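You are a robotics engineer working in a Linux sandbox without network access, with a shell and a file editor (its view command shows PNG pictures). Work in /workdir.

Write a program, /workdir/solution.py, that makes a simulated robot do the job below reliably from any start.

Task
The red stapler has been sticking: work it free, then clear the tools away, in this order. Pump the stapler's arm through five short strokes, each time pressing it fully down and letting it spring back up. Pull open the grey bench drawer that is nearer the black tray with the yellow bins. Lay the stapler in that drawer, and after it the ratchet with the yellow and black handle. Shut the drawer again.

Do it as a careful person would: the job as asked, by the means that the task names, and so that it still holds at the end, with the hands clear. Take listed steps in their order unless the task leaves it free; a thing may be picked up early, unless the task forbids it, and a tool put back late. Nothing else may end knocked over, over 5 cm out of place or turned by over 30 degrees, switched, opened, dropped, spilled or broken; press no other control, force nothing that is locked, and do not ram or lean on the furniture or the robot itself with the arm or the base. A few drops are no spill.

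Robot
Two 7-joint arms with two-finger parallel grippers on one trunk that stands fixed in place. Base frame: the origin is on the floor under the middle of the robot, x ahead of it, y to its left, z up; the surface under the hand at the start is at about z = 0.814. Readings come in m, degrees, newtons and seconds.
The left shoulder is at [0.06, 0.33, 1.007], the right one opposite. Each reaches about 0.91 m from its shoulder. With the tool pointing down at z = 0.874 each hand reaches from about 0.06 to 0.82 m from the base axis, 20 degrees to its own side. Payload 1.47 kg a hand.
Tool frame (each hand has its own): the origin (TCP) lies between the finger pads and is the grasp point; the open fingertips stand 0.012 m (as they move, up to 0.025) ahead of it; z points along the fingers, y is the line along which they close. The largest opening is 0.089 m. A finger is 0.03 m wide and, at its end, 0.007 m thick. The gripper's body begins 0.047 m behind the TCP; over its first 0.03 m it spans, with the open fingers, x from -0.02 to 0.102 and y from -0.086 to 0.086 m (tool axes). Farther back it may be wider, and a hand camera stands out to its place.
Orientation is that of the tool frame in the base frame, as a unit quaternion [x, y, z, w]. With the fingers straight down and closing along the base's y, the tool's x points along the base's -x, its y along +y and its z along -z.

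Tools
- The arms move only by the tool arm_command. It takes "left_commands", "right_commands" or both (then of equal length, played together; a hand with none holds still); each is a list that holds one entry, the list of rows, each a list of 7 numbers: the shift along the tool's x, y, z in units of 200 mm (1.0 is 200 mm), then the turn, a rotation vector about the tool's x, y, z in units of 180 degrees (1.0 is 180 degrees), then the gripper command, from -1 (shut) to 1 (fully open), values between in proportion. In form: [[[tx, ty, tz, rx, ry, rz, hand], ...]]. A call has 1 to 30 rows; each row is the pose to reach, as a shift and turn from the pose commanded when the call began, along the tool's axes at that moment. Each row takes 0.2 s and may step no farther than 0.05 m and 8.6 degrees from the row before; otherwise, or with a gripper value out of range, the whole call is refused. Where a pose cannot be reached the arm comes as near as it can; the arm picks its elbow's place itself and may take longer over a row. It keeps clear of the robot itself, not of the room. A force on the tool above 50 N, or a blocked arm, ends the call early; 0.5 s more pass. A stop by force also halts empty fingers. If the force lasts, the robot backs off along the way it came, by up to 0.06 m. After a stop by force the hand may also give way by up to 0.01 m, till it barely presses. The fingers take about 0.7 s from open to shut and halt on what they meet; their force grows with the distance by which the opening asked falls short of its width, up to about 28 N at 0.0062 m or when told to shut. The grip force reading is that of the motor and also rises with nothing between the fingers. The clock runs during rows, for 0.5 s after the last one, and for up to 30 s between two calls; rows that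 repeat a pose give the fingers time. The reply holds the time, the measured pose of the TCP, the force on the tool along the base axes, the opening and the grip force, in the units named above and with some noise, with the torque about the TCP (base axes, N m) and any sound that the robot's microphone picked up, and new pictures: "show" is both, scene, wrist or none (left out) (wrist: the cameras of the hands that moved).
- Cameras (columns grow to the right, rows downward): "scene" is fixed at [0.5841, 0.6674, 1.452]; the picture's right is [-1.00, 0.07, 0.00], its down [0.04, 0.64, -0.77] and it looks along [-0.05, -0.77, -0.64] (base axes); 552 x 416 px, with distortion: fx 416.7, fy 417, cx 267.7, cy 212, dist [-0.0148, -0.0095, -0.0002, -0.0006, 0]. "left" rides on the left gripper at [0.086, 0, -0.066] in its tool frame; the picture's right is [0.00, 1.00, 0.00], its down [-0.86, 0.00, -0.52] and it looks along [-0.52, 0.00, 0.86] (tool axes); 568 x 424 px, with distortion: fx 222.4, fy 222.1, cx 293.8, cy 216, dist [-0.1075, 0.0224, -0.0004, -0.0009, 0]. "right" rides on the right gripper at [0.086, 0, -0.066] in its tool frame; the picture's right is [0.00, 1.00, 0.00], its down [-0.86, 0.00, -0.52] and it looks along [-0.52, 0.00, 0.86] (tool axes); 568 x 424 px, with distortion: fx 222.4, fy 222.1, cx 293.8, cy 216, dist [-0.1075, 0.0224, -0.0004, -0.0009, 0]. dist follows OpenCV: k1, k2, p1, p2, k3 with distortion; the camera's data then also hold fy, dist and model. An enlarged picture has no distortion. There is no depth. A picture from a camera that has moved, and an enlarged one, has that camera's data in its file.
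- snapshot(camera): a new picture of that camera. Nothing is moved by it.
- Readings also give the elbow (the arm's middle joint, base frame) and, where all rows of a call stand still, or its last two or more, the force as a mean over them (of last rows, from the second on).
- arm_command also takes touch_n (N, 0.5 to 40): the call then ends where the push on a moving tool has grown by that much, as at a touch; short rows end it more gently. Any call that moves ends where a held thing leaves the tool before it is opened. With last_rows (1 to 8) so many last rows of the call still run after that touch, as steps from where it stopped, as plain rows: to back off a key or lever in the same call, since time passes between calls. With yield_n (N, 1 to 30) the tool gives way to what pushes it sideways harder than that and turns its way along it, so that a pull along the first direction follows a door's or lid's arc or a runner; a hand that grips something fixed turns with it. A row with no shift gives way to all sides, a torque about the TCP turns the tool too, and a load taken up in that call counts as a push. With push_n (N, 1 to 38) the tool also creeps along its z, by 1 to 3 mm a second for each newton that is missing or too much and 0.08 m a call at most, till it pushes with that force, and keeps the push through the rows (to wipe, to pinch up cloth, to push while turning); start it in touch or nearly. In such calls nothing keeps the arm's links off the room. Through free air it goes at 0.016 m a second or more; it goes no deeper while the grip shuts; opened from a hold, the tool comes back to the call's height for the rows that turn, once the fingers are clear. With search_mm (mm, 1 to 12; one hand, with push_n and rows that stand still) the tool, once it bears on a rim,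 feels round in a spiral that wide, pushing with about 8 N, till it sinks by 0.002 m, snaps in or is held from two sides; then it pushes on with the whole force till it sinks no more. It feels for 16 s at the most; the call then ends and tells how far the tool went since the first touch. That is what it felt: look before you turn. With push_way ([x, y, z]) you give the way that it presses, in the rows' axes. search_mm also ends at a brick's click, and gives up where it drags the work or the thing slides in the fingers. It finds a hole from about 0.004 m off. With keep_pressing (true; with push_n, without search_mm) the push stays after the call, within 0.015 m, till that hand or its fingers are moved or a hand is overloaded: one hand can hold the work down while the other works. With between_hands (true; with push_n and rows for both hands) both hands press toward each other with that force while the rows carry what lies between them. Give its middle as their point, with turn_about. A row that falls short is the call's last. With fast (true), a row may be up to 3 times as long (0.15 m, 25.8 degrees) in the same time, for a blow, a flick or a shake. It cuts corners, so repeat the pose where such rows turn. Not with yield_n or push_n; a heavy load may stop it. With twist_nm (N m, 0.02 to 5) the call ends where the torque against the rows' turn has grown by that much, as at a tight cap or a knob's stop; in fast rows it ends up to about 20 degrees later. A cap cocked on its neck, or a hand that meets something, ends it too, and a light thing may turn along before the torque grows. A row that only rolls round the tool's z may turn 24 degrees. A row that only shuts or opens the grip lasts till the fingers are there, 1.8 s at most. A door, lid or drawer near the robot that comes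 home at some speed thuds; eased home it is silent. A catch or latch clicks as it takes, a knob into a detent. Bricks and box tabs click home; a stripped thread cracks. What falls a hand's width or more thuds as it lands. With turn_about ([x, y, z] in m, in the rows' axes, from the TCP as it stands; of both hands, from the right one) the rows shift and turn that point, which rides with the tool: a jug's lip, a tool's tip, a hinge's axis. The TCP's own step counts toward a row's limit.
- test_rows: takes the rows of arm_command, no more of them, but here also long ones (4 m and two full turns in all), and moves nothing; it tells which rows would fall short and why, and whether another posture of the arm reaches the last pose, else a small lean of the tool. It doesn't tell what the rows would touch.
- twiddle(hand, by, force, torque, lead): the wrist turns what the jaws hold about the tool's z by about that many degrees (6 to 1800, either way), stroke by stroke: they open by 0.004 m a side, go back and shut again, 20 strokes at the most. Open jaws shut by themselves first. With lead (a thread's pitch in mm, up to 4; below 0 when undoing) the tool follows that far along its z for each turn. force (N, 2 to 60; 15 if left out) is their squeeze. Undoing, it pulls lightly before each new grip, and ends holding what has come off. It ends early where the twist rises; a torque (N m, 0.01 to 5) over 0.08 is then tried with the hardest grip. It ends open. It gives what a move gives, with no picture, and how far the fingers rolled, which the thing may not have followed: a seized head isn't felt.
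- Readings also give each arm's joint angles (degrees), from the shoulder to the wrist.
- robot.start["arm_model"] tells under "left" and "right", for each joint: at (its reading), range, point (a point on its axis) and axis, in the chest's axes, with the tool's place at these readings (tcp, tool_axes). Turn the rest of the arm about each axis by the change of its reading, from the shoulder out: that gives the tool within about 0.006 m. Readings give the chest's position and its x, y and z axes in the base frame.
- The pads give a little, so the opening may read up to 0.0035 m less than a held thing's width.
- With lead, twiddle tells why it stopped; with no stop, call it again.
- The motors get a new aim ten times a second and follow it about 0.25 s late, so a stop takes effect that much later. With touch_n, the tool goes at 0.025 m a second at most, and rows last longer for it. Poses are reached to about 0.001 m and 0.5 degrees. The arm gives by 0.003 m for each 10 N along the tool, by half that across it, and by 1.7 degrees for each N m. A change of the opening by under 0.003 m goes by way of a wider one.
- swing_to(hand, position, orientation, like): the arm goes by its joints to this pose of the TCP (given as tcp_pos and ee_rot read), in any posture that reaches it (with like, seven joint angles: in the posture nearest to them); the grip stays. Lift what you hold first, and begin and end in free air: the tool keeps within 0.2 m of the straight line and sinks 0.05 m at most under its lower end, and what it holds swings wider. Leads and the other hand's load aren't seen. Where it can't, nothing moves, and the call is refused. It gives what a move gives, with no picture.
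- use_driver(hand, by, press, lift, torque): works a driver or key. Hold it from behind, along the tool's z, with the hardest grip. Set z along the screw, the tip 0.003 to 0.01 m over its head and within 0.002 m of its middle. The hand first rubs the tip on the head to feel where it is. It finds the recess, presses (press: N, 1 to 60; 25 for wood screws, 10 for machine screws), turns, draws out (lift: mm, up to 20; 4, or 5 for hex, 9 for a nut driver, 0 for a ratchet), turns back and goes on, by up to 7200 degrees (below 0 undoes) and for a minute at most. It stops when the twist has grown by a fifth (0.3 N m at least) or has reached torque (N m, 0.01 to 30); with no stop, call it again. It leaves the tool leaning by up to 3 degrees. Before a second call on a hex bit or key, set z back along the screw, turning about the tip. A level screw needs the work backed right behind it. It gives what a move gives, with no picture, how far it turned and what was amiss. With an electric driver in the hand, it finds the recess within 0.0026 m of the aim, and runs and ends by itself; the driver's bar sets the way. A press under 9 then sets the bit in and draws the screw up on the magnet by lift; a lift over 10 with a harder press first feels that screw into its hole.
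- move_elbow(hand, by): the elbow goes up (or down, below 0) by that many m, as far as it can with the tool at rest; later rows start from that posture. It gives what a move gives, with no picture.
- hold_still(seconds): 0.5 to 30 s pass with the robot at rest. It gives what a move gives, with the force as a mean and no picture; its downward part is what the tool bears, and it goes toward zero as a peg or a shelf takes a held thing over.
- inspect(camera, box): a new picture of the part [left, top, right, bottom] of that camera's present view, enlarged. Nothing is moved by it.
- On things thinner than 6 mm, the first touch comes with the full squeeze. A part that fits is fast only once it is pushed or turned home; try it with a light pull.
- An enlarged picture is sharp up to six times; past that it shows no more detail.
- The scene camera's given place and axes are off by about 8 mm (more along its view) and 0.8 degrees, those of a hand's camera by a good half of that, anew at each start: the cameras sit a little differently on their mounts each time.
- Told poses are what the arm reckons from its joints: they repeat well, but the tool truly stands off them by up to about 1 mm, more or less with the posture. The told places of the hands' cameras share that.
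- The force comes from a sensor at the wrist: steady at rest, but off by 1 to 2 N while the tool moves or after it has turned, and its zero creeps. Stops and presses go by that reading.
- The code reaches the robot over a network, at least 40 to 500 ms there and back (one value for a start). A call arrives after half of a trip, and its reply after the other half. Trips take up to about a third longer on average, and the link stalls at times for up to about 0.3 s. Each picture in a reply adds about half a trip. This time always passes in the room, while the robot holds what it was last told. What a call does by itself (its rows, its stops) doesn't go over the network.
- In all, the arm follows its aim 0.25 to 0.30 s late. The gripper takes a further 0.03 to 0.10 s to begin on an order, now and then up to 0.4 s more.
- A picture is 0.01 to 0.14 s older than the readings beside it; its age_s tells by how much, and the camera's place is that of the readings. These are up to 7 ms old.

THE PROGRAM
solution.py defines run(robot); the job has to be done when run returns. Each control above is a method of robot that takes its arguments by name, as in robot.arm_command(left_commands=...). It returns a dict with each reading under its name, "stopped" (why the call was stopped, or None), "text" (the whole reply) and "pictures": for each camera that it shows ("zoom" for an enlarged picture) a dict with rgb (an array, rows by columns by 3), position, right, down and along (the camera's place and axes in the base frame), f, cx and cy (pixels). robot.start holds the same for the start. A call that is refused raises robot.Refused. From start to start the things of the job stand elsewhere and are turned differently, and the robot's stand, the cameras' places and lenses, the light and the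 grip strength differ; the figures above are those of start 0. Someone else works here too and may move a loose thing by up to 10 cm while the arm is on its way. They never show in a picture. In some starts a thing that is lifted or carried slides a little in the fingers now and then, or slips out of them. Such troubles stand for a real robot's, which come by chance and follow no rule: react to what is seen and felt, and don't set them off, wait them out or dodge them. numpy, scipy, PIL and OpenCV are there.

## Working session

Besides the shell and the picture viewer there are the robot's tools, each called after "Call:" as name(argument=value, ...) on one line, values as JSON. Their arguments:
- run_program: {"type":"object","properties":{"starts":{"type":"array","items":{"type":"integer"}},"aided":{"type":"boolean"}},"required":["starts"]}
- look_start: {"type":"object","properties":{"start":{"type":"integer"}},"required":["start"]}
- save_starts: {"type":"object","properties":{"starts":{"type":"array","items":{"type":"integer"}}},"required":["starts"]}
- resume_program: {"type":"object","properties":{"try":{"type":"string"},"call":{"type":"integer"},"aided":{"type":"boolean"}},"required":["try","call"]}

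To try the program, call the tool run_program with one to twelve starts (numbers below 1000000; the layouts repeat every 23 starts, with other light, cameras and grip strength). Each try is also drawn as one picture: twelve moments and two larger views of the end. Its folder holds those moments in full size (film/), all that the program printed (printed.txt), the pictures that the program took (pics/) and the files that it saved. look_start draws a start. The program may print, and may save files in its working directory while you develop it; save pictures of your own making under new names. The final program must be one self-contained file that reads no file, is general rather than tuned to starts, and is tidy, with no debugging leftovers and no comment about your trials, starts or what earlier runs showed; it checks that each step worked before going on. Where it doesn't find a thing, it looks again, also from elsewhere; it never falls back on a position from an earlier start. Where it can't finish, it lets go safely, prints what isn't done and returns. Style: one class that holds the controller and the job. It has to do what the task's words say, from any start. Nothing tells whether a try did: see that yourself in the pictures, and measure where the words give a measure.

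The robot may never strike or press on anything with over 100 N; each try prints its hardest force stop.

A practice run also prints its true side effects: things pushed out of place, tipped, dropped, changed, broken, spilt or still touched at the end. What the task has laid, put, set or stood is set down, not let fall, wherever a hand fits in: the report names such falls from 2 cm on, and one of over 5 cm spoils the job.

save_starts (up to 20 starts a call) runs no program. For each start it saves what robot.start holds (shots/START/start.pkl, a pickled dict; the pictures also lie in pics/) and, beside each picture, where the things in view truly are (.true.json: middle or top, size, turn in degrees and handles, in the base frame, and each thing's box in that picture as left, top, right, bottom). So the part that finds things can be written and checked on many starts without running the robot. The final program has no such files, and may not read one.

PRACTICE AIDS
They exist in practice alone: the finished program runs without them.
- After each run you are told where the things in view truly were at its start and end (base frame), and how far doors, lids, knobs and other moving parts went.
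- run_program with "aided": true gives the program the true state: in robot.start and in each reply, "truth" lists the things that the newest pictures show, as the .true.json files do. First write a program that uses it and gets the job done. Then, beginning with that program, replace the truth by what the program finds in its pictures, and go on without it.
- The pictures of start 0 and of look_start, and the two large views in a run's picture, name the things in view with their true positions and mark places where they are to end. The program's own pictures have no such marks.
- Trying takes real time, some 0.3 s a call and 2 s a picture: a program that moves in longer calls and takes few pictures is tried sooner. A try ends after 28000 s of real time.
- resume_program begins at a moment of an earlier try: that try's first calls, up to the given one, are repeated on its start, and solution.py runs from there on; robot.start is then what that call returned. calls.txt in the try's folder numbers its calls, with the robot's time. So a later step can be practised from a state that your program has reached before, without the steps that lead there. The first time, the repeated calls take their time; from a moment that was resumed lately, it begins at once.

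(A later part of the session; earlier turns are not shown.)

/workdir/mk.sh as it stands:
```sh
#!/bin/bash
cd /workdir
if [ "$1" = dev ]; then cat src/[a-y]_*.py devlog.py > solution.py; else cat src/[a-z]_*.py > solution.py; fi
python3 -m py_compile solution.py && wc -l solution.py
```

Call:
run_program(starts=[100,101,102,103,104,105,106,107,108,109,110,111], aided=true)

```text
start 100: the program ran to its end; ended at 261 s after 114 calls; force stops 0; side effects: none; picture: runs/020_start100/film.png
truly, at the start (base frame, m): stapler arm middle [0.735, -0.183, 0.867], turned to -0.0 degrees (shut 0.0, open 9.0); right bench drawer middle [0.91, 0.053, 0.679], slid to 0.0 (shut 0.0, open 0.36); stapler middle [0.734, -0.182, 0.842], turned -12.0 degrees; ratchet middle [0.611, -0.222, 0.842], turned 150.0 degrees; parts bin middle [0.414, -0.532, 0.877], turned -134.0 degrees; parts bin middle [0.533, -0.415, 0.877], turned -135.0 degrees; rugged tablet middle [0.577, -0.998, 1.021], turned -135.0 degrees; clamp lever middle [0.511, -1.017, 0.93], turned to 0.0 degrees (shut 0.0, open 75.0); tablet holder middle [0.584, -1.006, 0.912], slid to -0.0 (shut 0.0, open 0.06)
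truly, at the end (base frame, m): stapler arm middle [0.898, -0.102, 0.69], turned to -0.0 degrees (shut 0.0, open 9.0); right bench drawer middle [0.91, 0.053, 0.679], slid to 0.0 (shut 0.0, open 0.36); parts bin middle [0.414, -0.532, 0.877], turned -134.0 degrees; parts bin middle [0.533, -0.415, 0.877], turned -135.0 degrees
truly, parts that move: stapler arm turns from 0 (shut) to 9 (open) degrees: -0 at the start, -0 to 9 on the way, -0 at the end; right bench drawer slides from 0 (shut) to 360 (open) mm: 0 at the start, 0 to 341.7 on the way, 0 at the end; clamp lever turns from 0 (shut) to 75 (open) degrees: 0 at the start, 0 to 0 on the way, 0 at the end; tablet holder slides from 0 (shut) to 60 (open) mm: -0 at the start, -0 to -0 on the way, -0 at the end; tare key slides from 0 (shut) to 2 (open) mm: -0 at the start, -0 to -0 on the way, -0 at the end; remote power key slides from 0 (shut) to 2 (open) mm: -0 at the start, -0 to -0 on the way, -0 at the end; scale power key slides from 0 (shut) to 2 (open) mm: -0 at the start, -0 to -0 on the way, -0 at the end; down key slides from 0 (shut) to 2 (open) mm: -0 at the start, -0 to -0 on the way, -0 at the end

start 101: the program ran to its end; ended at 242 s after 114 calls; force stops 0; side effects: none; picture: runs/020_start101/film.png
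truly, at the start (base frame, m): stapler arm middle [0.605, -0.173, 0.867], turned to -0.0 degrees (shut 0.0, open 9.0); right bench drawer middle [0.875, 0.018, 0.679], slid to 0.0 (shut 0.0, open 0.36); stapler middle [0.605, -0.172, 0.842], turned -64.0 degrees; ratchet middle [0.723, -0.414, 0.842], turned -56.0 degrees; parts bin middle [0.378, -0.568, 0.877], turned -134.0 degrees; parts bin middle [0.497, -0.45, 0.877], turned -135.0 degrees
truly, at the end (base frame, m): stapler arm middle [0.874, -0.12, 0.69], turned to -0.0 degrees (shut 0.0, open 9.0); right bench drawer middle [0.875, 0.018, 0.679], slid to 0.0 (shut 0.0, open 0.36); parts bin middle [0.378, -0.568, 0.877], turned -134.0 degrees; parts bin middle [0.497, -0.45, 0.877], turned -135.0 degrees
truly, parts that move: stapler arm turns from 0 (shut) to 9 (open) degrees: -0 at the start, -0 to 9 on the way, -0 at the end; right bench drawer slides from 0 (shut) to 360 (open) mm: 0 at the start, 0 to 346.7 on the way, 0 at the end; tare key slides from 0 (shut) to 2 (open) mm: -0 at the start, -0 to -0 on the way, -0 at the end; scale power key slides from 0 (shut) to 2 (open) mm: -0 at the start, -0 to -0 on the way, -0 at the end; remote power key slides from 0 (shut) to 2 (open) mm: -0 at the start, -0 to -0 on the way, -0 at the end

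start 102: the program ran to its end; ended at 225 s after 126 calls; force stops 0; side effects: none; picture: runs/020_start102/film.png
truly, at the start (base frame, m): stapler arm middle [0.836, -0.107, 0.867], turned to -0.0 degrees (shut 0.0, open 9.0); right bench drawer middle [0.706, 0.181, 0.679], slid to 0.0 (shut 0.0, open 0.36); stapler middle [0.835, -0.108, 0.842], turned 40.0 degrees; ratchet middle [0.695, -0.261, 0.842], turned -34.0 degrees; scale power key middle [0.622, 0.14, 0.869], slid to -0.0 (shut 0.0, open 0.002); tare key middle [0.622, 0.1, 0.869], slid to -0.0 (shut 0.0, open 0.002); parts scale middle [0.725, 0.215, 0.863], turned -90.0 degrees
truly, at the end (base frame, m): stapler arm middle [0.652, 0.059, 0.692], turned to -0.0 degrees (shut 0.0, open 9.0); right bench drawer middle [0.706, 0.181, 0.679], slid to 0.0 (shut 0.0, open 0.36); stapler middle [0.648, 0.061, 0.668], turned -90.0 degrees; ratchet middle [0.647, 0.284, 0.665], turned 90.0 degrees; nut middle [0.63, 0.623, 0.844], turned 25.0 degrees; nut middle [0.664, 0.604, 0.844], turned -90.0 degrees; nut middle [0.652, 0.665, 0.844], turned -21.0 degrees; steel parts dish middle [0.66, 0.635, 0.847], turned -90.0 degrees; bolt middle [0.684, 0.507, 0.839], turned -176.0 degrees
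truly, parts that move: stapler arm turns from 0 (shut) to 9 (open) degrees: -0 at the start, -0 to 9 on the way, -0 at the end; right bench drawer slides from 0 (shut) to 360 (open) mm: 0 at the start, 0 to 218.3 on the way, 0 at the end; scale power key slides from 0 (shut) to 2 (open) mm: -0 at the start, -0 to -0 on the way, -0 at the end; tare key slides from 0 (shut) to 2 (open) mm: -0 at the start, -0 to -0 on the way, -0 at the end; remote power key slides from 0 (shut) to 2 (open) mm: -0 at the start, -0 to -0 on the way, -0 at the end; down key slides from 0 (shut) to 2 (open) mm: -0 at the start, -0 to -0 on the way, -0 at the end; lift key slides from 0 (shut) to 2 (open) mm: -0 at the start, -0 to -0 on the way, -0 at the end; go key slides from 0 (shut) to 2 (open) mm: -0 at the start, -0 to -0 on the way, -0 at the end

start 103: the program ran to its end; ended at 246 s after 116 calls; force stops 0; side effects: none; picture: runs/020_start103/film.png
truly, at the start (base frame, m): stapler arm middle [0.821, -0.157, 0.867], turned to -0.0 degrees (shut 0.0, open 9.0); right bench drawer middle [0.945, 0.018, 0.679], slid to 0.0 (shut 0.0, open 0.36); stapler middle [0.822, -0.158, 0.842], turned 154.0 degrees; ratchet middle [0.71, -0.293, 0.842], turned 162.0 degrees; parts bin middle [0.568, -0.45, 0.877], turned -135.0 degrees; parts bin middle [0.449, -0.568, 0.877], turned -134.0 degrees
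truly, at the end (base frame, m): stapler arm middle [0.942, -0.119, 0.69], turned to -0.0 degrees (shut 0.0, open 9.0); right bench drawer middle [0.945, 0.018, 0.679], slid to 0.0 (shut 0.0, open 0.36); parts bin middle [0.449, -0.568, 0.877], turned -134.0 degrees; parts bin middle [0.568, -0.45, 0.877], turned -135.0 degrees
truly, parts that move: stapler arm turns from 0 (shut) to 9 (open) degrees: -0 at the start, -0 to 9 on the way, -0 at the end; right bench drawer slides from 0 (shut) to 360 (open) mm: 0 at the start, 0 to 345.3 on the way, 0 at the end; tare key slides from 0 (shut) to 2 (open) mm: -0 at the start, -0 to -0 on the way, -0 at the end; scale power key slides from 0 (shut) to 2 (open) mm: -0 at the start, -0 to -0 on the way, -0 at the end; remote power key slides from 0 (shut) to 2 (open) mm: -0 at the start, -0 to -0 on the way, -0 at the end; down key slides from 0 (shut) to 2 (open) mm: -0 at the start, -0 to -0 on the way, -0 at the end; lift key slides from 0 (shut) to 2 (open) mm: -0 at the start, -0 to -0 on the way, -0 at the end; come key slides from 0 (shut) to 2 (open) mm: -0 at the start, -0 to -0 on the way, -0 at the end

start 104: the program ran to its end; ended at 226 s after 113 calls; force stops 0; side effects: none; picture: runs/020_start104/film.png
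truly, at the start (base frame, m): stapler arm middle [0.847, -0.164, 0.867], turned to -0.0 degrees (shut 0.0, open 9.0); right bench drawer middle [0.945, 0.018, 0.679], slid to 0.0 (shut 0.0, open 0.36); stapler middle [0.848, -0.165, 0.842], turned 151.0 degrees; ratchet middle [0.633, -0.201, 0.842], turned 29.0 degrees; parts bin middle [0.449, -0.568, 0.877], turned -134.0 degrees; parts bin middle [0.568, -0.45, 0.877], turned -135.0 degrees; rugged tablet middle [0.613, -1.034, 1.021], turned -135.0 degrees; clamp lever middle [0.547, -1.052, 0.93], turned to 0.0 degrees (shut 0.0, open 75.0); tablet holder middle [0.619, -1.041, 0.912], slid to -0.0 (shut 0.0, open 0.06)
truly, at the end (base frame, m): stapler arm middle [0.961, -0.109, 0.69], turned to -0.0 degrees (shut 0.0, open 9.0); right bench drawer middle [0.945, 0.018, 0.679], slid to 0.0 (shut 0.0, open 0.36); parts bin middle [0.449, -0.568, 0.877], turned -134.0 degrees; parts bin middle [0.568, -0.45, 0.877], turned -135.0 degrees
truly, parts that move: stapler arm turns from 0 (shut) to 9 (open) degrees: -0 at the start, -0 to 9 on the way, -0 at the end; right bench drawer slides from 0 (shut) to 360 (open) mm: 0 at the start, 0 to 344.8 on the way, 0 at the end; clamp lever turns from 0 (shut) to 75 (open) degrees: 0 at the start, 0 to 0 on the way, 0 at the end; tablet holder slides from 0 (shut) to 60 (open) mm: -0 at the start, -0 to -0 on the way, -0 at the end; tare key slides from 0 (shut) to 2 (open) mm: -0 at the start, -0 to -0 on the way, -0 at the end; scale power key slides from 0 (shut) to 2 (open) mm: -0 at the start, -0 to -0 on the way, -0 at the end; remote power key slides from 0 (shut) to 2 (open) mm: -0 at the start, -0 to -0 on the way, -0 at the end; down key slides from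 0 (shut) to 2 (open) mm: -0 at the start, -0 to -0 on the way, -0 at the end

start 105: the program ran to its end; ended at 261 s after 135 calls; force stops 0; side effects: none; picture: runs/020_start105/film.png
truly, at the start (base frame, m): stapler arm middle [0.735, -0.428, 0.867], turned to -0.0 degrees (shut 0.0, open 9.0); right bench drawer middle [0.627, -0.23, 0.679], slid to 0.0 (shut 0.0, open 0.36); stapler middle [0.736, -0.428, 0.842], turned -158.0 degrees; ratchet middle [0.721, -0.71, 0.842], turned 86.0 degrees; tare key middle [0.511, -0.228, 0.869], slid to -0.0 (shut 0.0, open 0.002); scale power key middle [0.539, -0.2, 0.869], slid to -0.0 (shut 0.0, open 0.002); parts scale middle [0.665, -0.219, 0.863], turned -135.0 degrees; parts bin middle [0.25, -0.698, 0.877], turned -135.0 degrees
truly, at the end (base frame, m): stapler arm middle [0.501, -0.273, 0.69], turned to -0.0 degrees (shut 0.0, open 9.0); right bench drawer middle [0.627, -0.23, 0.679], slid to 0.0 (shut 0.0, open 0.36); stapler middle [0.501, -0.271, 0.665], turned -120.0 degrees; ratchet middle [0.657, -0.117, 0.666], turned -135.0 degrees; parts bin middle [0.25, -0.698, 0.877], turned -135.0 degrees; tare key middle [0.511, -0.228, 0.869], slid to -0.0 (shut 0.0, open 0.002); parts bin middle [0.131, -0.815, 0.877], turned -134.0 degrees
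truly, parts that move: stapler arm turns from 0 (shut) to 9 (open) degrees: -0 at the start, -0 to 9 on the way, -0 at the end; right bench drawer slides from 0 (shut) to 360 (open) mm: 0 at the start, 0 to 225.9 on the way, 0 at the end; tare key slides from 0 (shut) to 2 (open) mm: -0 at the start, -0 to -0 on the way, -0 at the end; scale power key slides from 0 (shut) to 2 (open) mm: -0 at the start, -0 to -0 on the way, -0 at the end; down key slides from 0 (shut) to 2 (open) mm: -0 at the start, -0 to -0 on the way, -0 at the end; come key slides from 0 (shut) to 2 (open) mm: -0 at the start, -0 to -0 on the way, -0 at the end; remote power key slides from 0 (shut) to 2 (open) mm: -0 at the start, -0 to -0 on the way, -0 at the end; lift key slides from 0 (shut) to 2 (open) mm: -0 at the start, -0 to -0 on the way, -0 at the end

start 106: the program ran to its end; ended at 229 s after 114 calls; force stops 0; side effects: none; picture: runs/020_start106/film.png
truly, at the start (base frame, m): stapler arm middle [0.782, -0.193, 0.867], turned to -0.0 degrees (shut 0.0, open 9.0); right bench drawer middle [0.945, 0.018, 0.679], slid to 0.0 (shut 0.0, open 0.36); stapler middle [0.784, -0.194, 0.842], turned 145.0 degrees; ratchet middle [0.709, -0.387, 0.842], turned 146.0 degrees; parts bin middle [0.568, -0.45, 0.877], turned -135.0 degrees; parts bin middle [0.449, -0.568, 0.877], turned -134.0 degrees
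truly, at the end (base frame, m): stapler arm middle [0.936, -0.115, 0.69], turned to -0.0 degrees (shut 0.0, open 9.0); right bench drawer middle [0.945, 0.018, 0.679], slid to -0.0 (shut 0.0, open 0.36); parts bin middle [0.449, -0.568, 0.877], turned -134.0 degrees; parts bin middle [0.568, -0.45, 0.877], turned -135.0 degrees
truly, parts that move: stapler arm turns from 0 (shut) to 9 (open) degrees: -0 at the start, -0 to 9 on the way, -0 at the end; right bench drawer slides from 0 (shut) to 360 (open) mm: 0 at the start, 0 to 344.1 on the way, -0 at the end; tare key slides from 0 (shut) to 2 (open) mm: -0 at the start, -0 to -0 on the way, -0 at the end; scale power key slides from 0 (shut) to 2 (open) mm: -0 at the start, -0 to -0 on the way, -0 at the end; remote power key slides from 0 (shut) to 2 (open) mm: -0 at the start, -0 to -0 on the way, -0 at the end; down key slides from 0 (shut) to 2 (open) mm: -0 at the start, -0 to -0 on the way, -0 at the end; lift key slides from 0 (shut) to 2 (open) mm: -0 at the start, -0 to -0 on the way, -0 at the end; come key slides from 0 (shut) to 2 (open) mm: -0 at the start, -0 to -0 on the way, -0 at the end

start 107: the program ran to its end; ended at 279 s after 129 calls; force stops 0; side effects: none; picture: runs/020_start107/film.png
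truly, at the start (base frame, m): stapler arm middle [0.556, -0.288, 0.867], turned to -0.0 degrees (shut 0.0, open 9.0); right bench drawer middle [0.875, -0.053, 0.679], slid to 0.0 (shut 0.0, open 0.36); stapler middle [0.555, -0.289, 0.842], turned 52.0 degrees; ratchet middle [0.698, -0.388, 0.842], turned 70.0 degrees; parts bin middle [0.497, -0.521, 0.877], turned -135.0 degrees; tare key middle [0.758, -0.051, 0.869], slid to -0.0 (shut 0.0, open 0.002)
truly, at the end (base frame, m): stapler arm middle [0.877, -0.194, 0.69], turned to -0.0 degrees (shut 0.0, open 9.0); right bench drawer middle [0.875, -0.053, 0.679], slid to -0.0 (shut 0.0, open 0.36); parts bin middle [0.378, -0.638, 0.877], turned -134.0 degrees; parts bin middle [0.497, -0.521, 0.877], turned -135.0 degrees
truly, parts that move: stapler arm turns from 0 (shut) to 9 (open) degrees: -0 at the start, -0 to 9 on the way, -0 at the end; right bench drawer slides from 0 (shut) to 360 (open) mm: 0 at the start, 0 to 346.2 on the way, -0 at the end; tare key slides from 0 (shut) to 2 (open) mm: -0 at the start, -0 to -0 on the way, -0 at the end; remote power key slides from 0 (shut) to 2 (open) mm: -0 at the start, -0 to -0 on the way, -0 at the end; down key slides from 0 (shut) to 2 (open) mm: -0 at the start, -0 to -0 on the way, -0 at the end; scale power key slides from 0 (shut) to 2 (open) mm: -0 at the start, -0 to -0 on the way, -0 at the end; lift key slides from 0 (shut) to 2 (open) mm: -0 at the start, -0 to -0 on the way, -0 at the end; come key slides from 0 (shut) to 2 (open) mm: -0 at the start, -0 to -0 on the way, -0 at the end

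start 108: the program ran to its end; ended at 254 s after 110 calls; force stops 0; side effects: none; picture: runs/020_start108/film.png
truly, at the start (base frame, m): stapler arm middle [0.579, -0.184, 0.867], turned to -0.0 degrees (shut 0.0, open 9.0); right bench drawer middle [0.91, -0.018, 0.679], slid to 0.0 (shut 0.0, open 0.36); stapler middle [0.58, -0.184, 0.842], turned -153.0 degrees; ratchet middle [0.69, -0.374, 0.842], turned 70.0 degrees; parts bin middle [0.414, -0.603, 0.877], turned -134.0 degrees; parts bin middle [0.533, -0.486, 0.877], turned -135.0 degrees
truly, at the end (base frame, m): stapler arm middle [0.903, -0.152, 0.69], turned to -0.0 degrees (shut 0.0, open 9.0); right bench drawer middle [0.91, -0.018, 0.679], slid to -0.0 (shut 0.0, open 0.36); parts bin middle [0.414, -0.603, 0.877], turned -134.0 degrees; parts bin middle [0.533, -0.486, 0.877], turned -135.0 degrees
truly, parts that move: stapler arm turns from 0 (shut) to 9 (open) degrees: -0 at the start, -0 to 9 on the way, -0 at the end; right bench drawer slides from 0 (shut) to 360 (open) mm: 0 at the start, 0 to 343.4 on the way, -0 at the end; tare key slides from 0 (shut) to 2 (open) mm: -0 at the start, -0 to -0 on the way, -0 at the end; scale power key slides from 0 (shut) to 2 (open) mm: -0 at the start, -0 to -0 on the way, -0 at the end; remote power key slides from 0 (shut) to 2 (open) mm: -0 at the start, -0 to -0 on the way, -0 at the end; down key slides from 0 (shut) to 2 (open) mm: -0 at the start, -0 to -0 on the way, -0 at the end; lift key slides from 0 (shut) to 2 (open) mm: -0 at the start, -0 to -0 on the way, -0 at the end

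start 109: the program ran to its end; ended at 225 s after 115 calls; force stops 0; side effects: none; picture: runs/020_start109/film.png
truly, at the start (base frame, m): stapler arm middle [0.557, -0.132, 0.867], turned to -0.0 degrees (shut 0.0, open 9.0); right bench drawer middle [0.875, 0.018, 0.679], slid to 0.0 (shut 0.0, open 0.36); stapler middle [0.556, -0.134, 0.842], turned 62.0 degrees; ratchet middle [0.681, -0.301, 0.842], turned 57.0 degrees; parts bin middle [0.497, -0.45, 0.877], turned -135.0 degrees
truly, at the end (base frame, m): stapler arm middle [0.879, -0.124, 0.69], turned to -0.0 degrees (shut 0.0, open 9.0); right bench drawer middle [0.875, 0.018, 0.679], slid to -0.0 (shut 0.0, open 0.36); parts bin middle [0.378, -0.568, 0.877], turned -134.0 degrees; parts bin middle [0.497, -0.45, 0.877], turned -135.0 degrees
truly, parts that move: stapler arm turns from 0 (shut) to 9 (open) degrees: -0 at the start, -0 to 9 on the way, -0 at the end; right bench drawer slides from 0 (shut) to 360 (open) mm: 0 at the start, 0 to 347.6 on the way, -0 at the end; tare key slides from 0 (shut) to 2 (open) mm: -0 at the start, -0 to -0 on the way, -0 at the end; remote power key slides from 0 (shut) to 2 (open) mm: -0 at the start, -0 to -0 on the way, -0 at the end; down key slides from 0 (shut) to 2 (open) mm: -0 at the start, -0 to -0 on the way, -0 at the end; scale power key slides from 0 (shut) to 2 (open) mm: -0 at the start, -0 to -0 on the way, -0 at the end; lift key slides from 0 (shut) to 2 (open) mm: -0 at the start, -0 to -0 on the way, -0 at the end; come key slides from 0 (shut) to 2 (open) mm: -0 at the start, -0 to -0 on the way, -0 at the end

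start 110: the program ran to its end; ended at 278 s after 141 calls; force stops 0; side effects: none; picture: runs/020_start110/film.png
truly, at the start (base frame, m): stapler arm middle [0.721, -0.077, 0.867], turned to -0.0 degrees (shut 0.0, open 9.0); right bench drawer middle [0.875, 0.018, 0.679], slid to 0.0 (shut 0.0, open 0.36); stapler middle [0.72, -0.076, 0.842], turned -52.0 degrees; ratchet middle [0.692, -0.37, 0.842], turned 53.0 degrees; parts bin middle [0.497, -0.45, 0.877], turned -135.0 degrees
truly, at the end (base frame, m): right bench drawer middle [0.875, 0.018, 0.679], slid to 0.0 (shut 0.0, open 0.36); parts bin middle [0.378, -0.568, 0.877], turned -134.0 degrees; parts bin middle [0.497, -0.45, 0.877], turned -135.0 degrees
truly, parts that move: stapler arm turns from 0 (shut) to 9 (open) degrees: -0 at the start, -0 to 9 on the way, -0 at the end; right bench drawer slides from 0 (shut) to 360 (open) mm: 0 at the start, 0 to 345.7 on the way, 0 at the end; tare key slides from 0 (shut) to 2 (open) mm: -0 at the start, -0 to -0 on the way, -0 at the end; scale power key slides from 0 (shut) to 2 (open) mm: -0 at the start, -0 to -0 on the way, -0 at the end; down key slides from 0 (shut) to 2 (open) mm: -0 at the start, -0 to -0 on the way, -0 at the end; remote power key slides from 0 (shut) to 2 (open) mm: -0 at the start, -0 to -0 on the way, -0 at the end; come key slides from 0 (shut) to 2 (open) mm: -0 at the start, -0 to -0 on the way, -0 at the end; lift key slides from 0 (shut) to 2 (open) mm: -0 at the start, -0 to -0 on the way, -0 at the end

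start 111: the program ran to its end; ended at 218 s after 113 calls; force stops 0; side effects: none; picture: runs/020_start111/film.png
truly, at the start (base frame, m): stapler arm middle [0.633, -0.143, 0.867], turned to -0.0 degrees (shut 0.0, open 9.0); right bench drawer middle [0.839, -0.018, 0.679], slid to 0.0 (shut 0.0, open 0.36); stapler middle [0.633, -0.142, 0.842], turned -102.0 degrees; ratchet middle [0.562, -0.299, 0.842], turned -68.0 degrees; parts bin middle [0.462, -0.486, 0.877], turned -135.0 degrees
truly, at the end (base frame, m): right bench drawer middle [0.839, -0.018, 0.679], slid to -0.0 (shut 0.0, open 0.36); parts bin middle [0.343, -0.603, 0.877], turned -134.0 degrees; parts bin middle [0.462, -0.486, 0.877], turned -135.0 degrees
truly, parts that move: stapler arm turns from 0 (shut) to 9 (open) degrees: -0 at the start, -0 to 9 on the way, -0 at the end; right bench drawer slides from 0 (shut) to 360 (open) mm: 0 at the start, 0 to 347.4 on the way, -0 at the end; tare key slides from 0 (shut) to 2 (open) mm: -0 at the start, -0 to -0 on the way, -0 at the end; scale power key slides from 0 (shut) to 2 (open) mm: -0 at the start, -0 to -0 on the way, -0 at the end; remote power key slides from 0 (shut) to 2 (open) mm: -0 at the start, -0 to -0 on the way, -0 at the end; down key slides from 0 (shut) to 2 (open) mm: -0 at the start, -0 to -0 on the way, -0 at the end
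```

```bash
cd /workdir && ./rep.sh 020 | sed 's/N\/9.0//g'
```

```text
020_start100 13/21 15/21 15/20 14/22 15/20 h 0.871; ERR v17 holds_well st  [-1. -2.7 0. ] 0.3 lie; h 0.871; END 5 stapler [-0.12 0.043 0.649] tilt 0 ratchet [-0.1 0.206 0.649] tilt 0
020_start101 15/22 15/23 15/23 15/23 15/23 h 0.871; h 0.871; END 5 stapler [-0.099 0.05 0.649] tilt 0 ratchet [-0.099 0.211 0.649] tilt 0
020_start102 16/14 17/14 17/13 17/13 17/14 h 0.871; miss v17 holds_well st; h 0.976; miss v21 holds_well ra; END 5 stapler [-0.121 0.076 0.649] tilt 9 ratchet [0.102 0.077 0.649] tilt 0
020_start103 17/12 17/11 16/12 17/12 17/12 h 0.871; h 0.871; ERR v22 holds_well ra  [0.3 1.9 0. ] -6.2; END 5 stapler [-0.098 0.051 0.649] tilt 0 ratchet [-0.1 0.205 0.649] tilt 0
020_start104 16/12 16/13 15/13 15/13 16/12 ERR v3 look_at st  [-0.8 1.1 0. ] -1.2 lie; h 0.871; h 0.871; miss v21 holds_well ra; END 5 stapler [-0.078 0.043 0.649] tilt 0 ratchet [-0.099 0.205 0.649] tilt 0
020_start105 17/13 17/14 17/13 18/13 17/13 miss v4 look_at ra; h 0.871; h 0.871; END 5 stapler [-0.119 0.084 0.649] tilt 0 ratchet [0.101 0.083 0.645] tilt 13
020_start106 17/12 18/12 16/14 17/12 17/12 ERR v2 look_at st  [4.3 1.9 0. ] 4.9 lie; h 0.871; h 0.871; END 5 stapler [-0.1 0.057 0.649] tilt 0 ratchet [-0.101 0.211 0.649] tilt 0
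020_start107 15/29 15/27 15/28 15/27 14/28 h 0.871; !! stapler is no longer where it was; h 0.871; miss v19 holds_well st; h 0.871; END 5 stapler [-0.1 0.043 0.649] tilt 0 ratchet [-0.1 0.203 0.649] tilt 0
020_start108 15/22 15/21 15/22 14/22 15/20 h 0.871; h 0.871; END 5 stapler [-0.1 0.056 0.649] tilt 0 ratchet [-0.101 0.204 0.649] tilt 0
020_start109 14/28 15/25 15/26 16/26 15/26 h 0.871; miss v17 holds_well st; h 0.871; END 5 stapler [-0.098 0.043 0.649] tilt 0 ratchet [-0.098 0.205 0.649] tilt 0
020_start110 15/18 14/18 16/18 15/18 16/17 h 0.871; !! fingers did not get round the stapler; h 0.871; miss v19 holds_well st; h 0.871; !! ratchet is no longer where it was; h 0.871; END 5 stapler [-0.098 0.044 0.649] tilt 0 ratchet [-0.1 0.205 0.649] tilt 0
020_start111 14/20 14/20 14/19 16/20 14/20 h 0.871; h 0.871; ERR v21 holds_well ra  [-2.7 -0.5 0. ] -14.4; END 5 stapler [-0.098 0.044 0.649] tilt 0 ratchet [-0.104 0.204 0.649] tilt 0
```

```bash
cd /workdir && ./mk.sh && wc solution.py && python -c "import ast;ast.parse(open('solution.py').read())" && grep -n "truth\|devlog\|open(" solution.py | head
```

```text
1230 solution.py
 1230  8137 69555 solution.py
```

```bash
cd /workdir && ls src && cat mk.sh && cat rep.sh
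```

```text
a_head.py
b_robot.py
c_bench.py
d_tools.py
e_hold.py
f_pump.py
g_drawer.py
h_slip.py
i_stow.py
j_job.py
z_run.py
#!/bin/bash
cd /workdir
if [ "$1" = dev ]; then cat src/[a-y]_*.py devlog.py > solution.py; else cat src/[a-z]_*.py > solution.py; fi
python3 -m py_compile solution.py && wc -l solution.py
#!/bin/bash
# brief report of runs: ./rep.sh 008
python3 - $1 <<'P'
import sys,re,glob,os
for d in sorted(glob.glob(f'runs/{sys.argv[1]}_*')):
    o=[];st=[]
    L=open(d+'/printed.txt').read().splitlines()
    if L: o.append('PRINTED '+' '.join(L)[:300])
    for l in open(d+'/log.txt') if os.path.exists(d+'/log.txt') else []:
        l=re.sub(r' [MqF]\[[^]]*\]','',l); l=re.sub(r'(\.\d{3})\d+',r'\1',l.strip()); l=re.sub(' +',' ',l)
        if re.match('stroke [0-9-]',l): st.append(l[7:])
        elif l.startswith('!!') or l.startswith('END') or 'FETCH' in l: o.append(l.replace('TROUBLE the ','')[:130])
        elif l.startswith('plan'): o.append(' '.join(l.split()[-3:-1]))
        elif 'left the tool' in l: o.append('SLIP '+' '.join(l.split()[:9]))
        elif l.startswith('see'):
            w=l.split()
            if 'err' in w:
                e=[abs(float(x)) for x in re.findall(r'-?\d+\.\d*',l.split('err')[1])]
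                if max(e)>6 or 'roll 0.0 dip 0.00' not in l: o.append(f'ERR v{w[1]} {w[2]} {w[3][:2]} '+l.split('err')[1]+(' lie' if 'roll 0.0 dip 0.00' not in l else ''))
            elif w[4]=='None' and int(w[1])>3: o.append(f'miss v{w[1]} {w[2]} {w[3][:2]}')
    print(d[5:],*st,'; '.join(o)[:1100])
P
```

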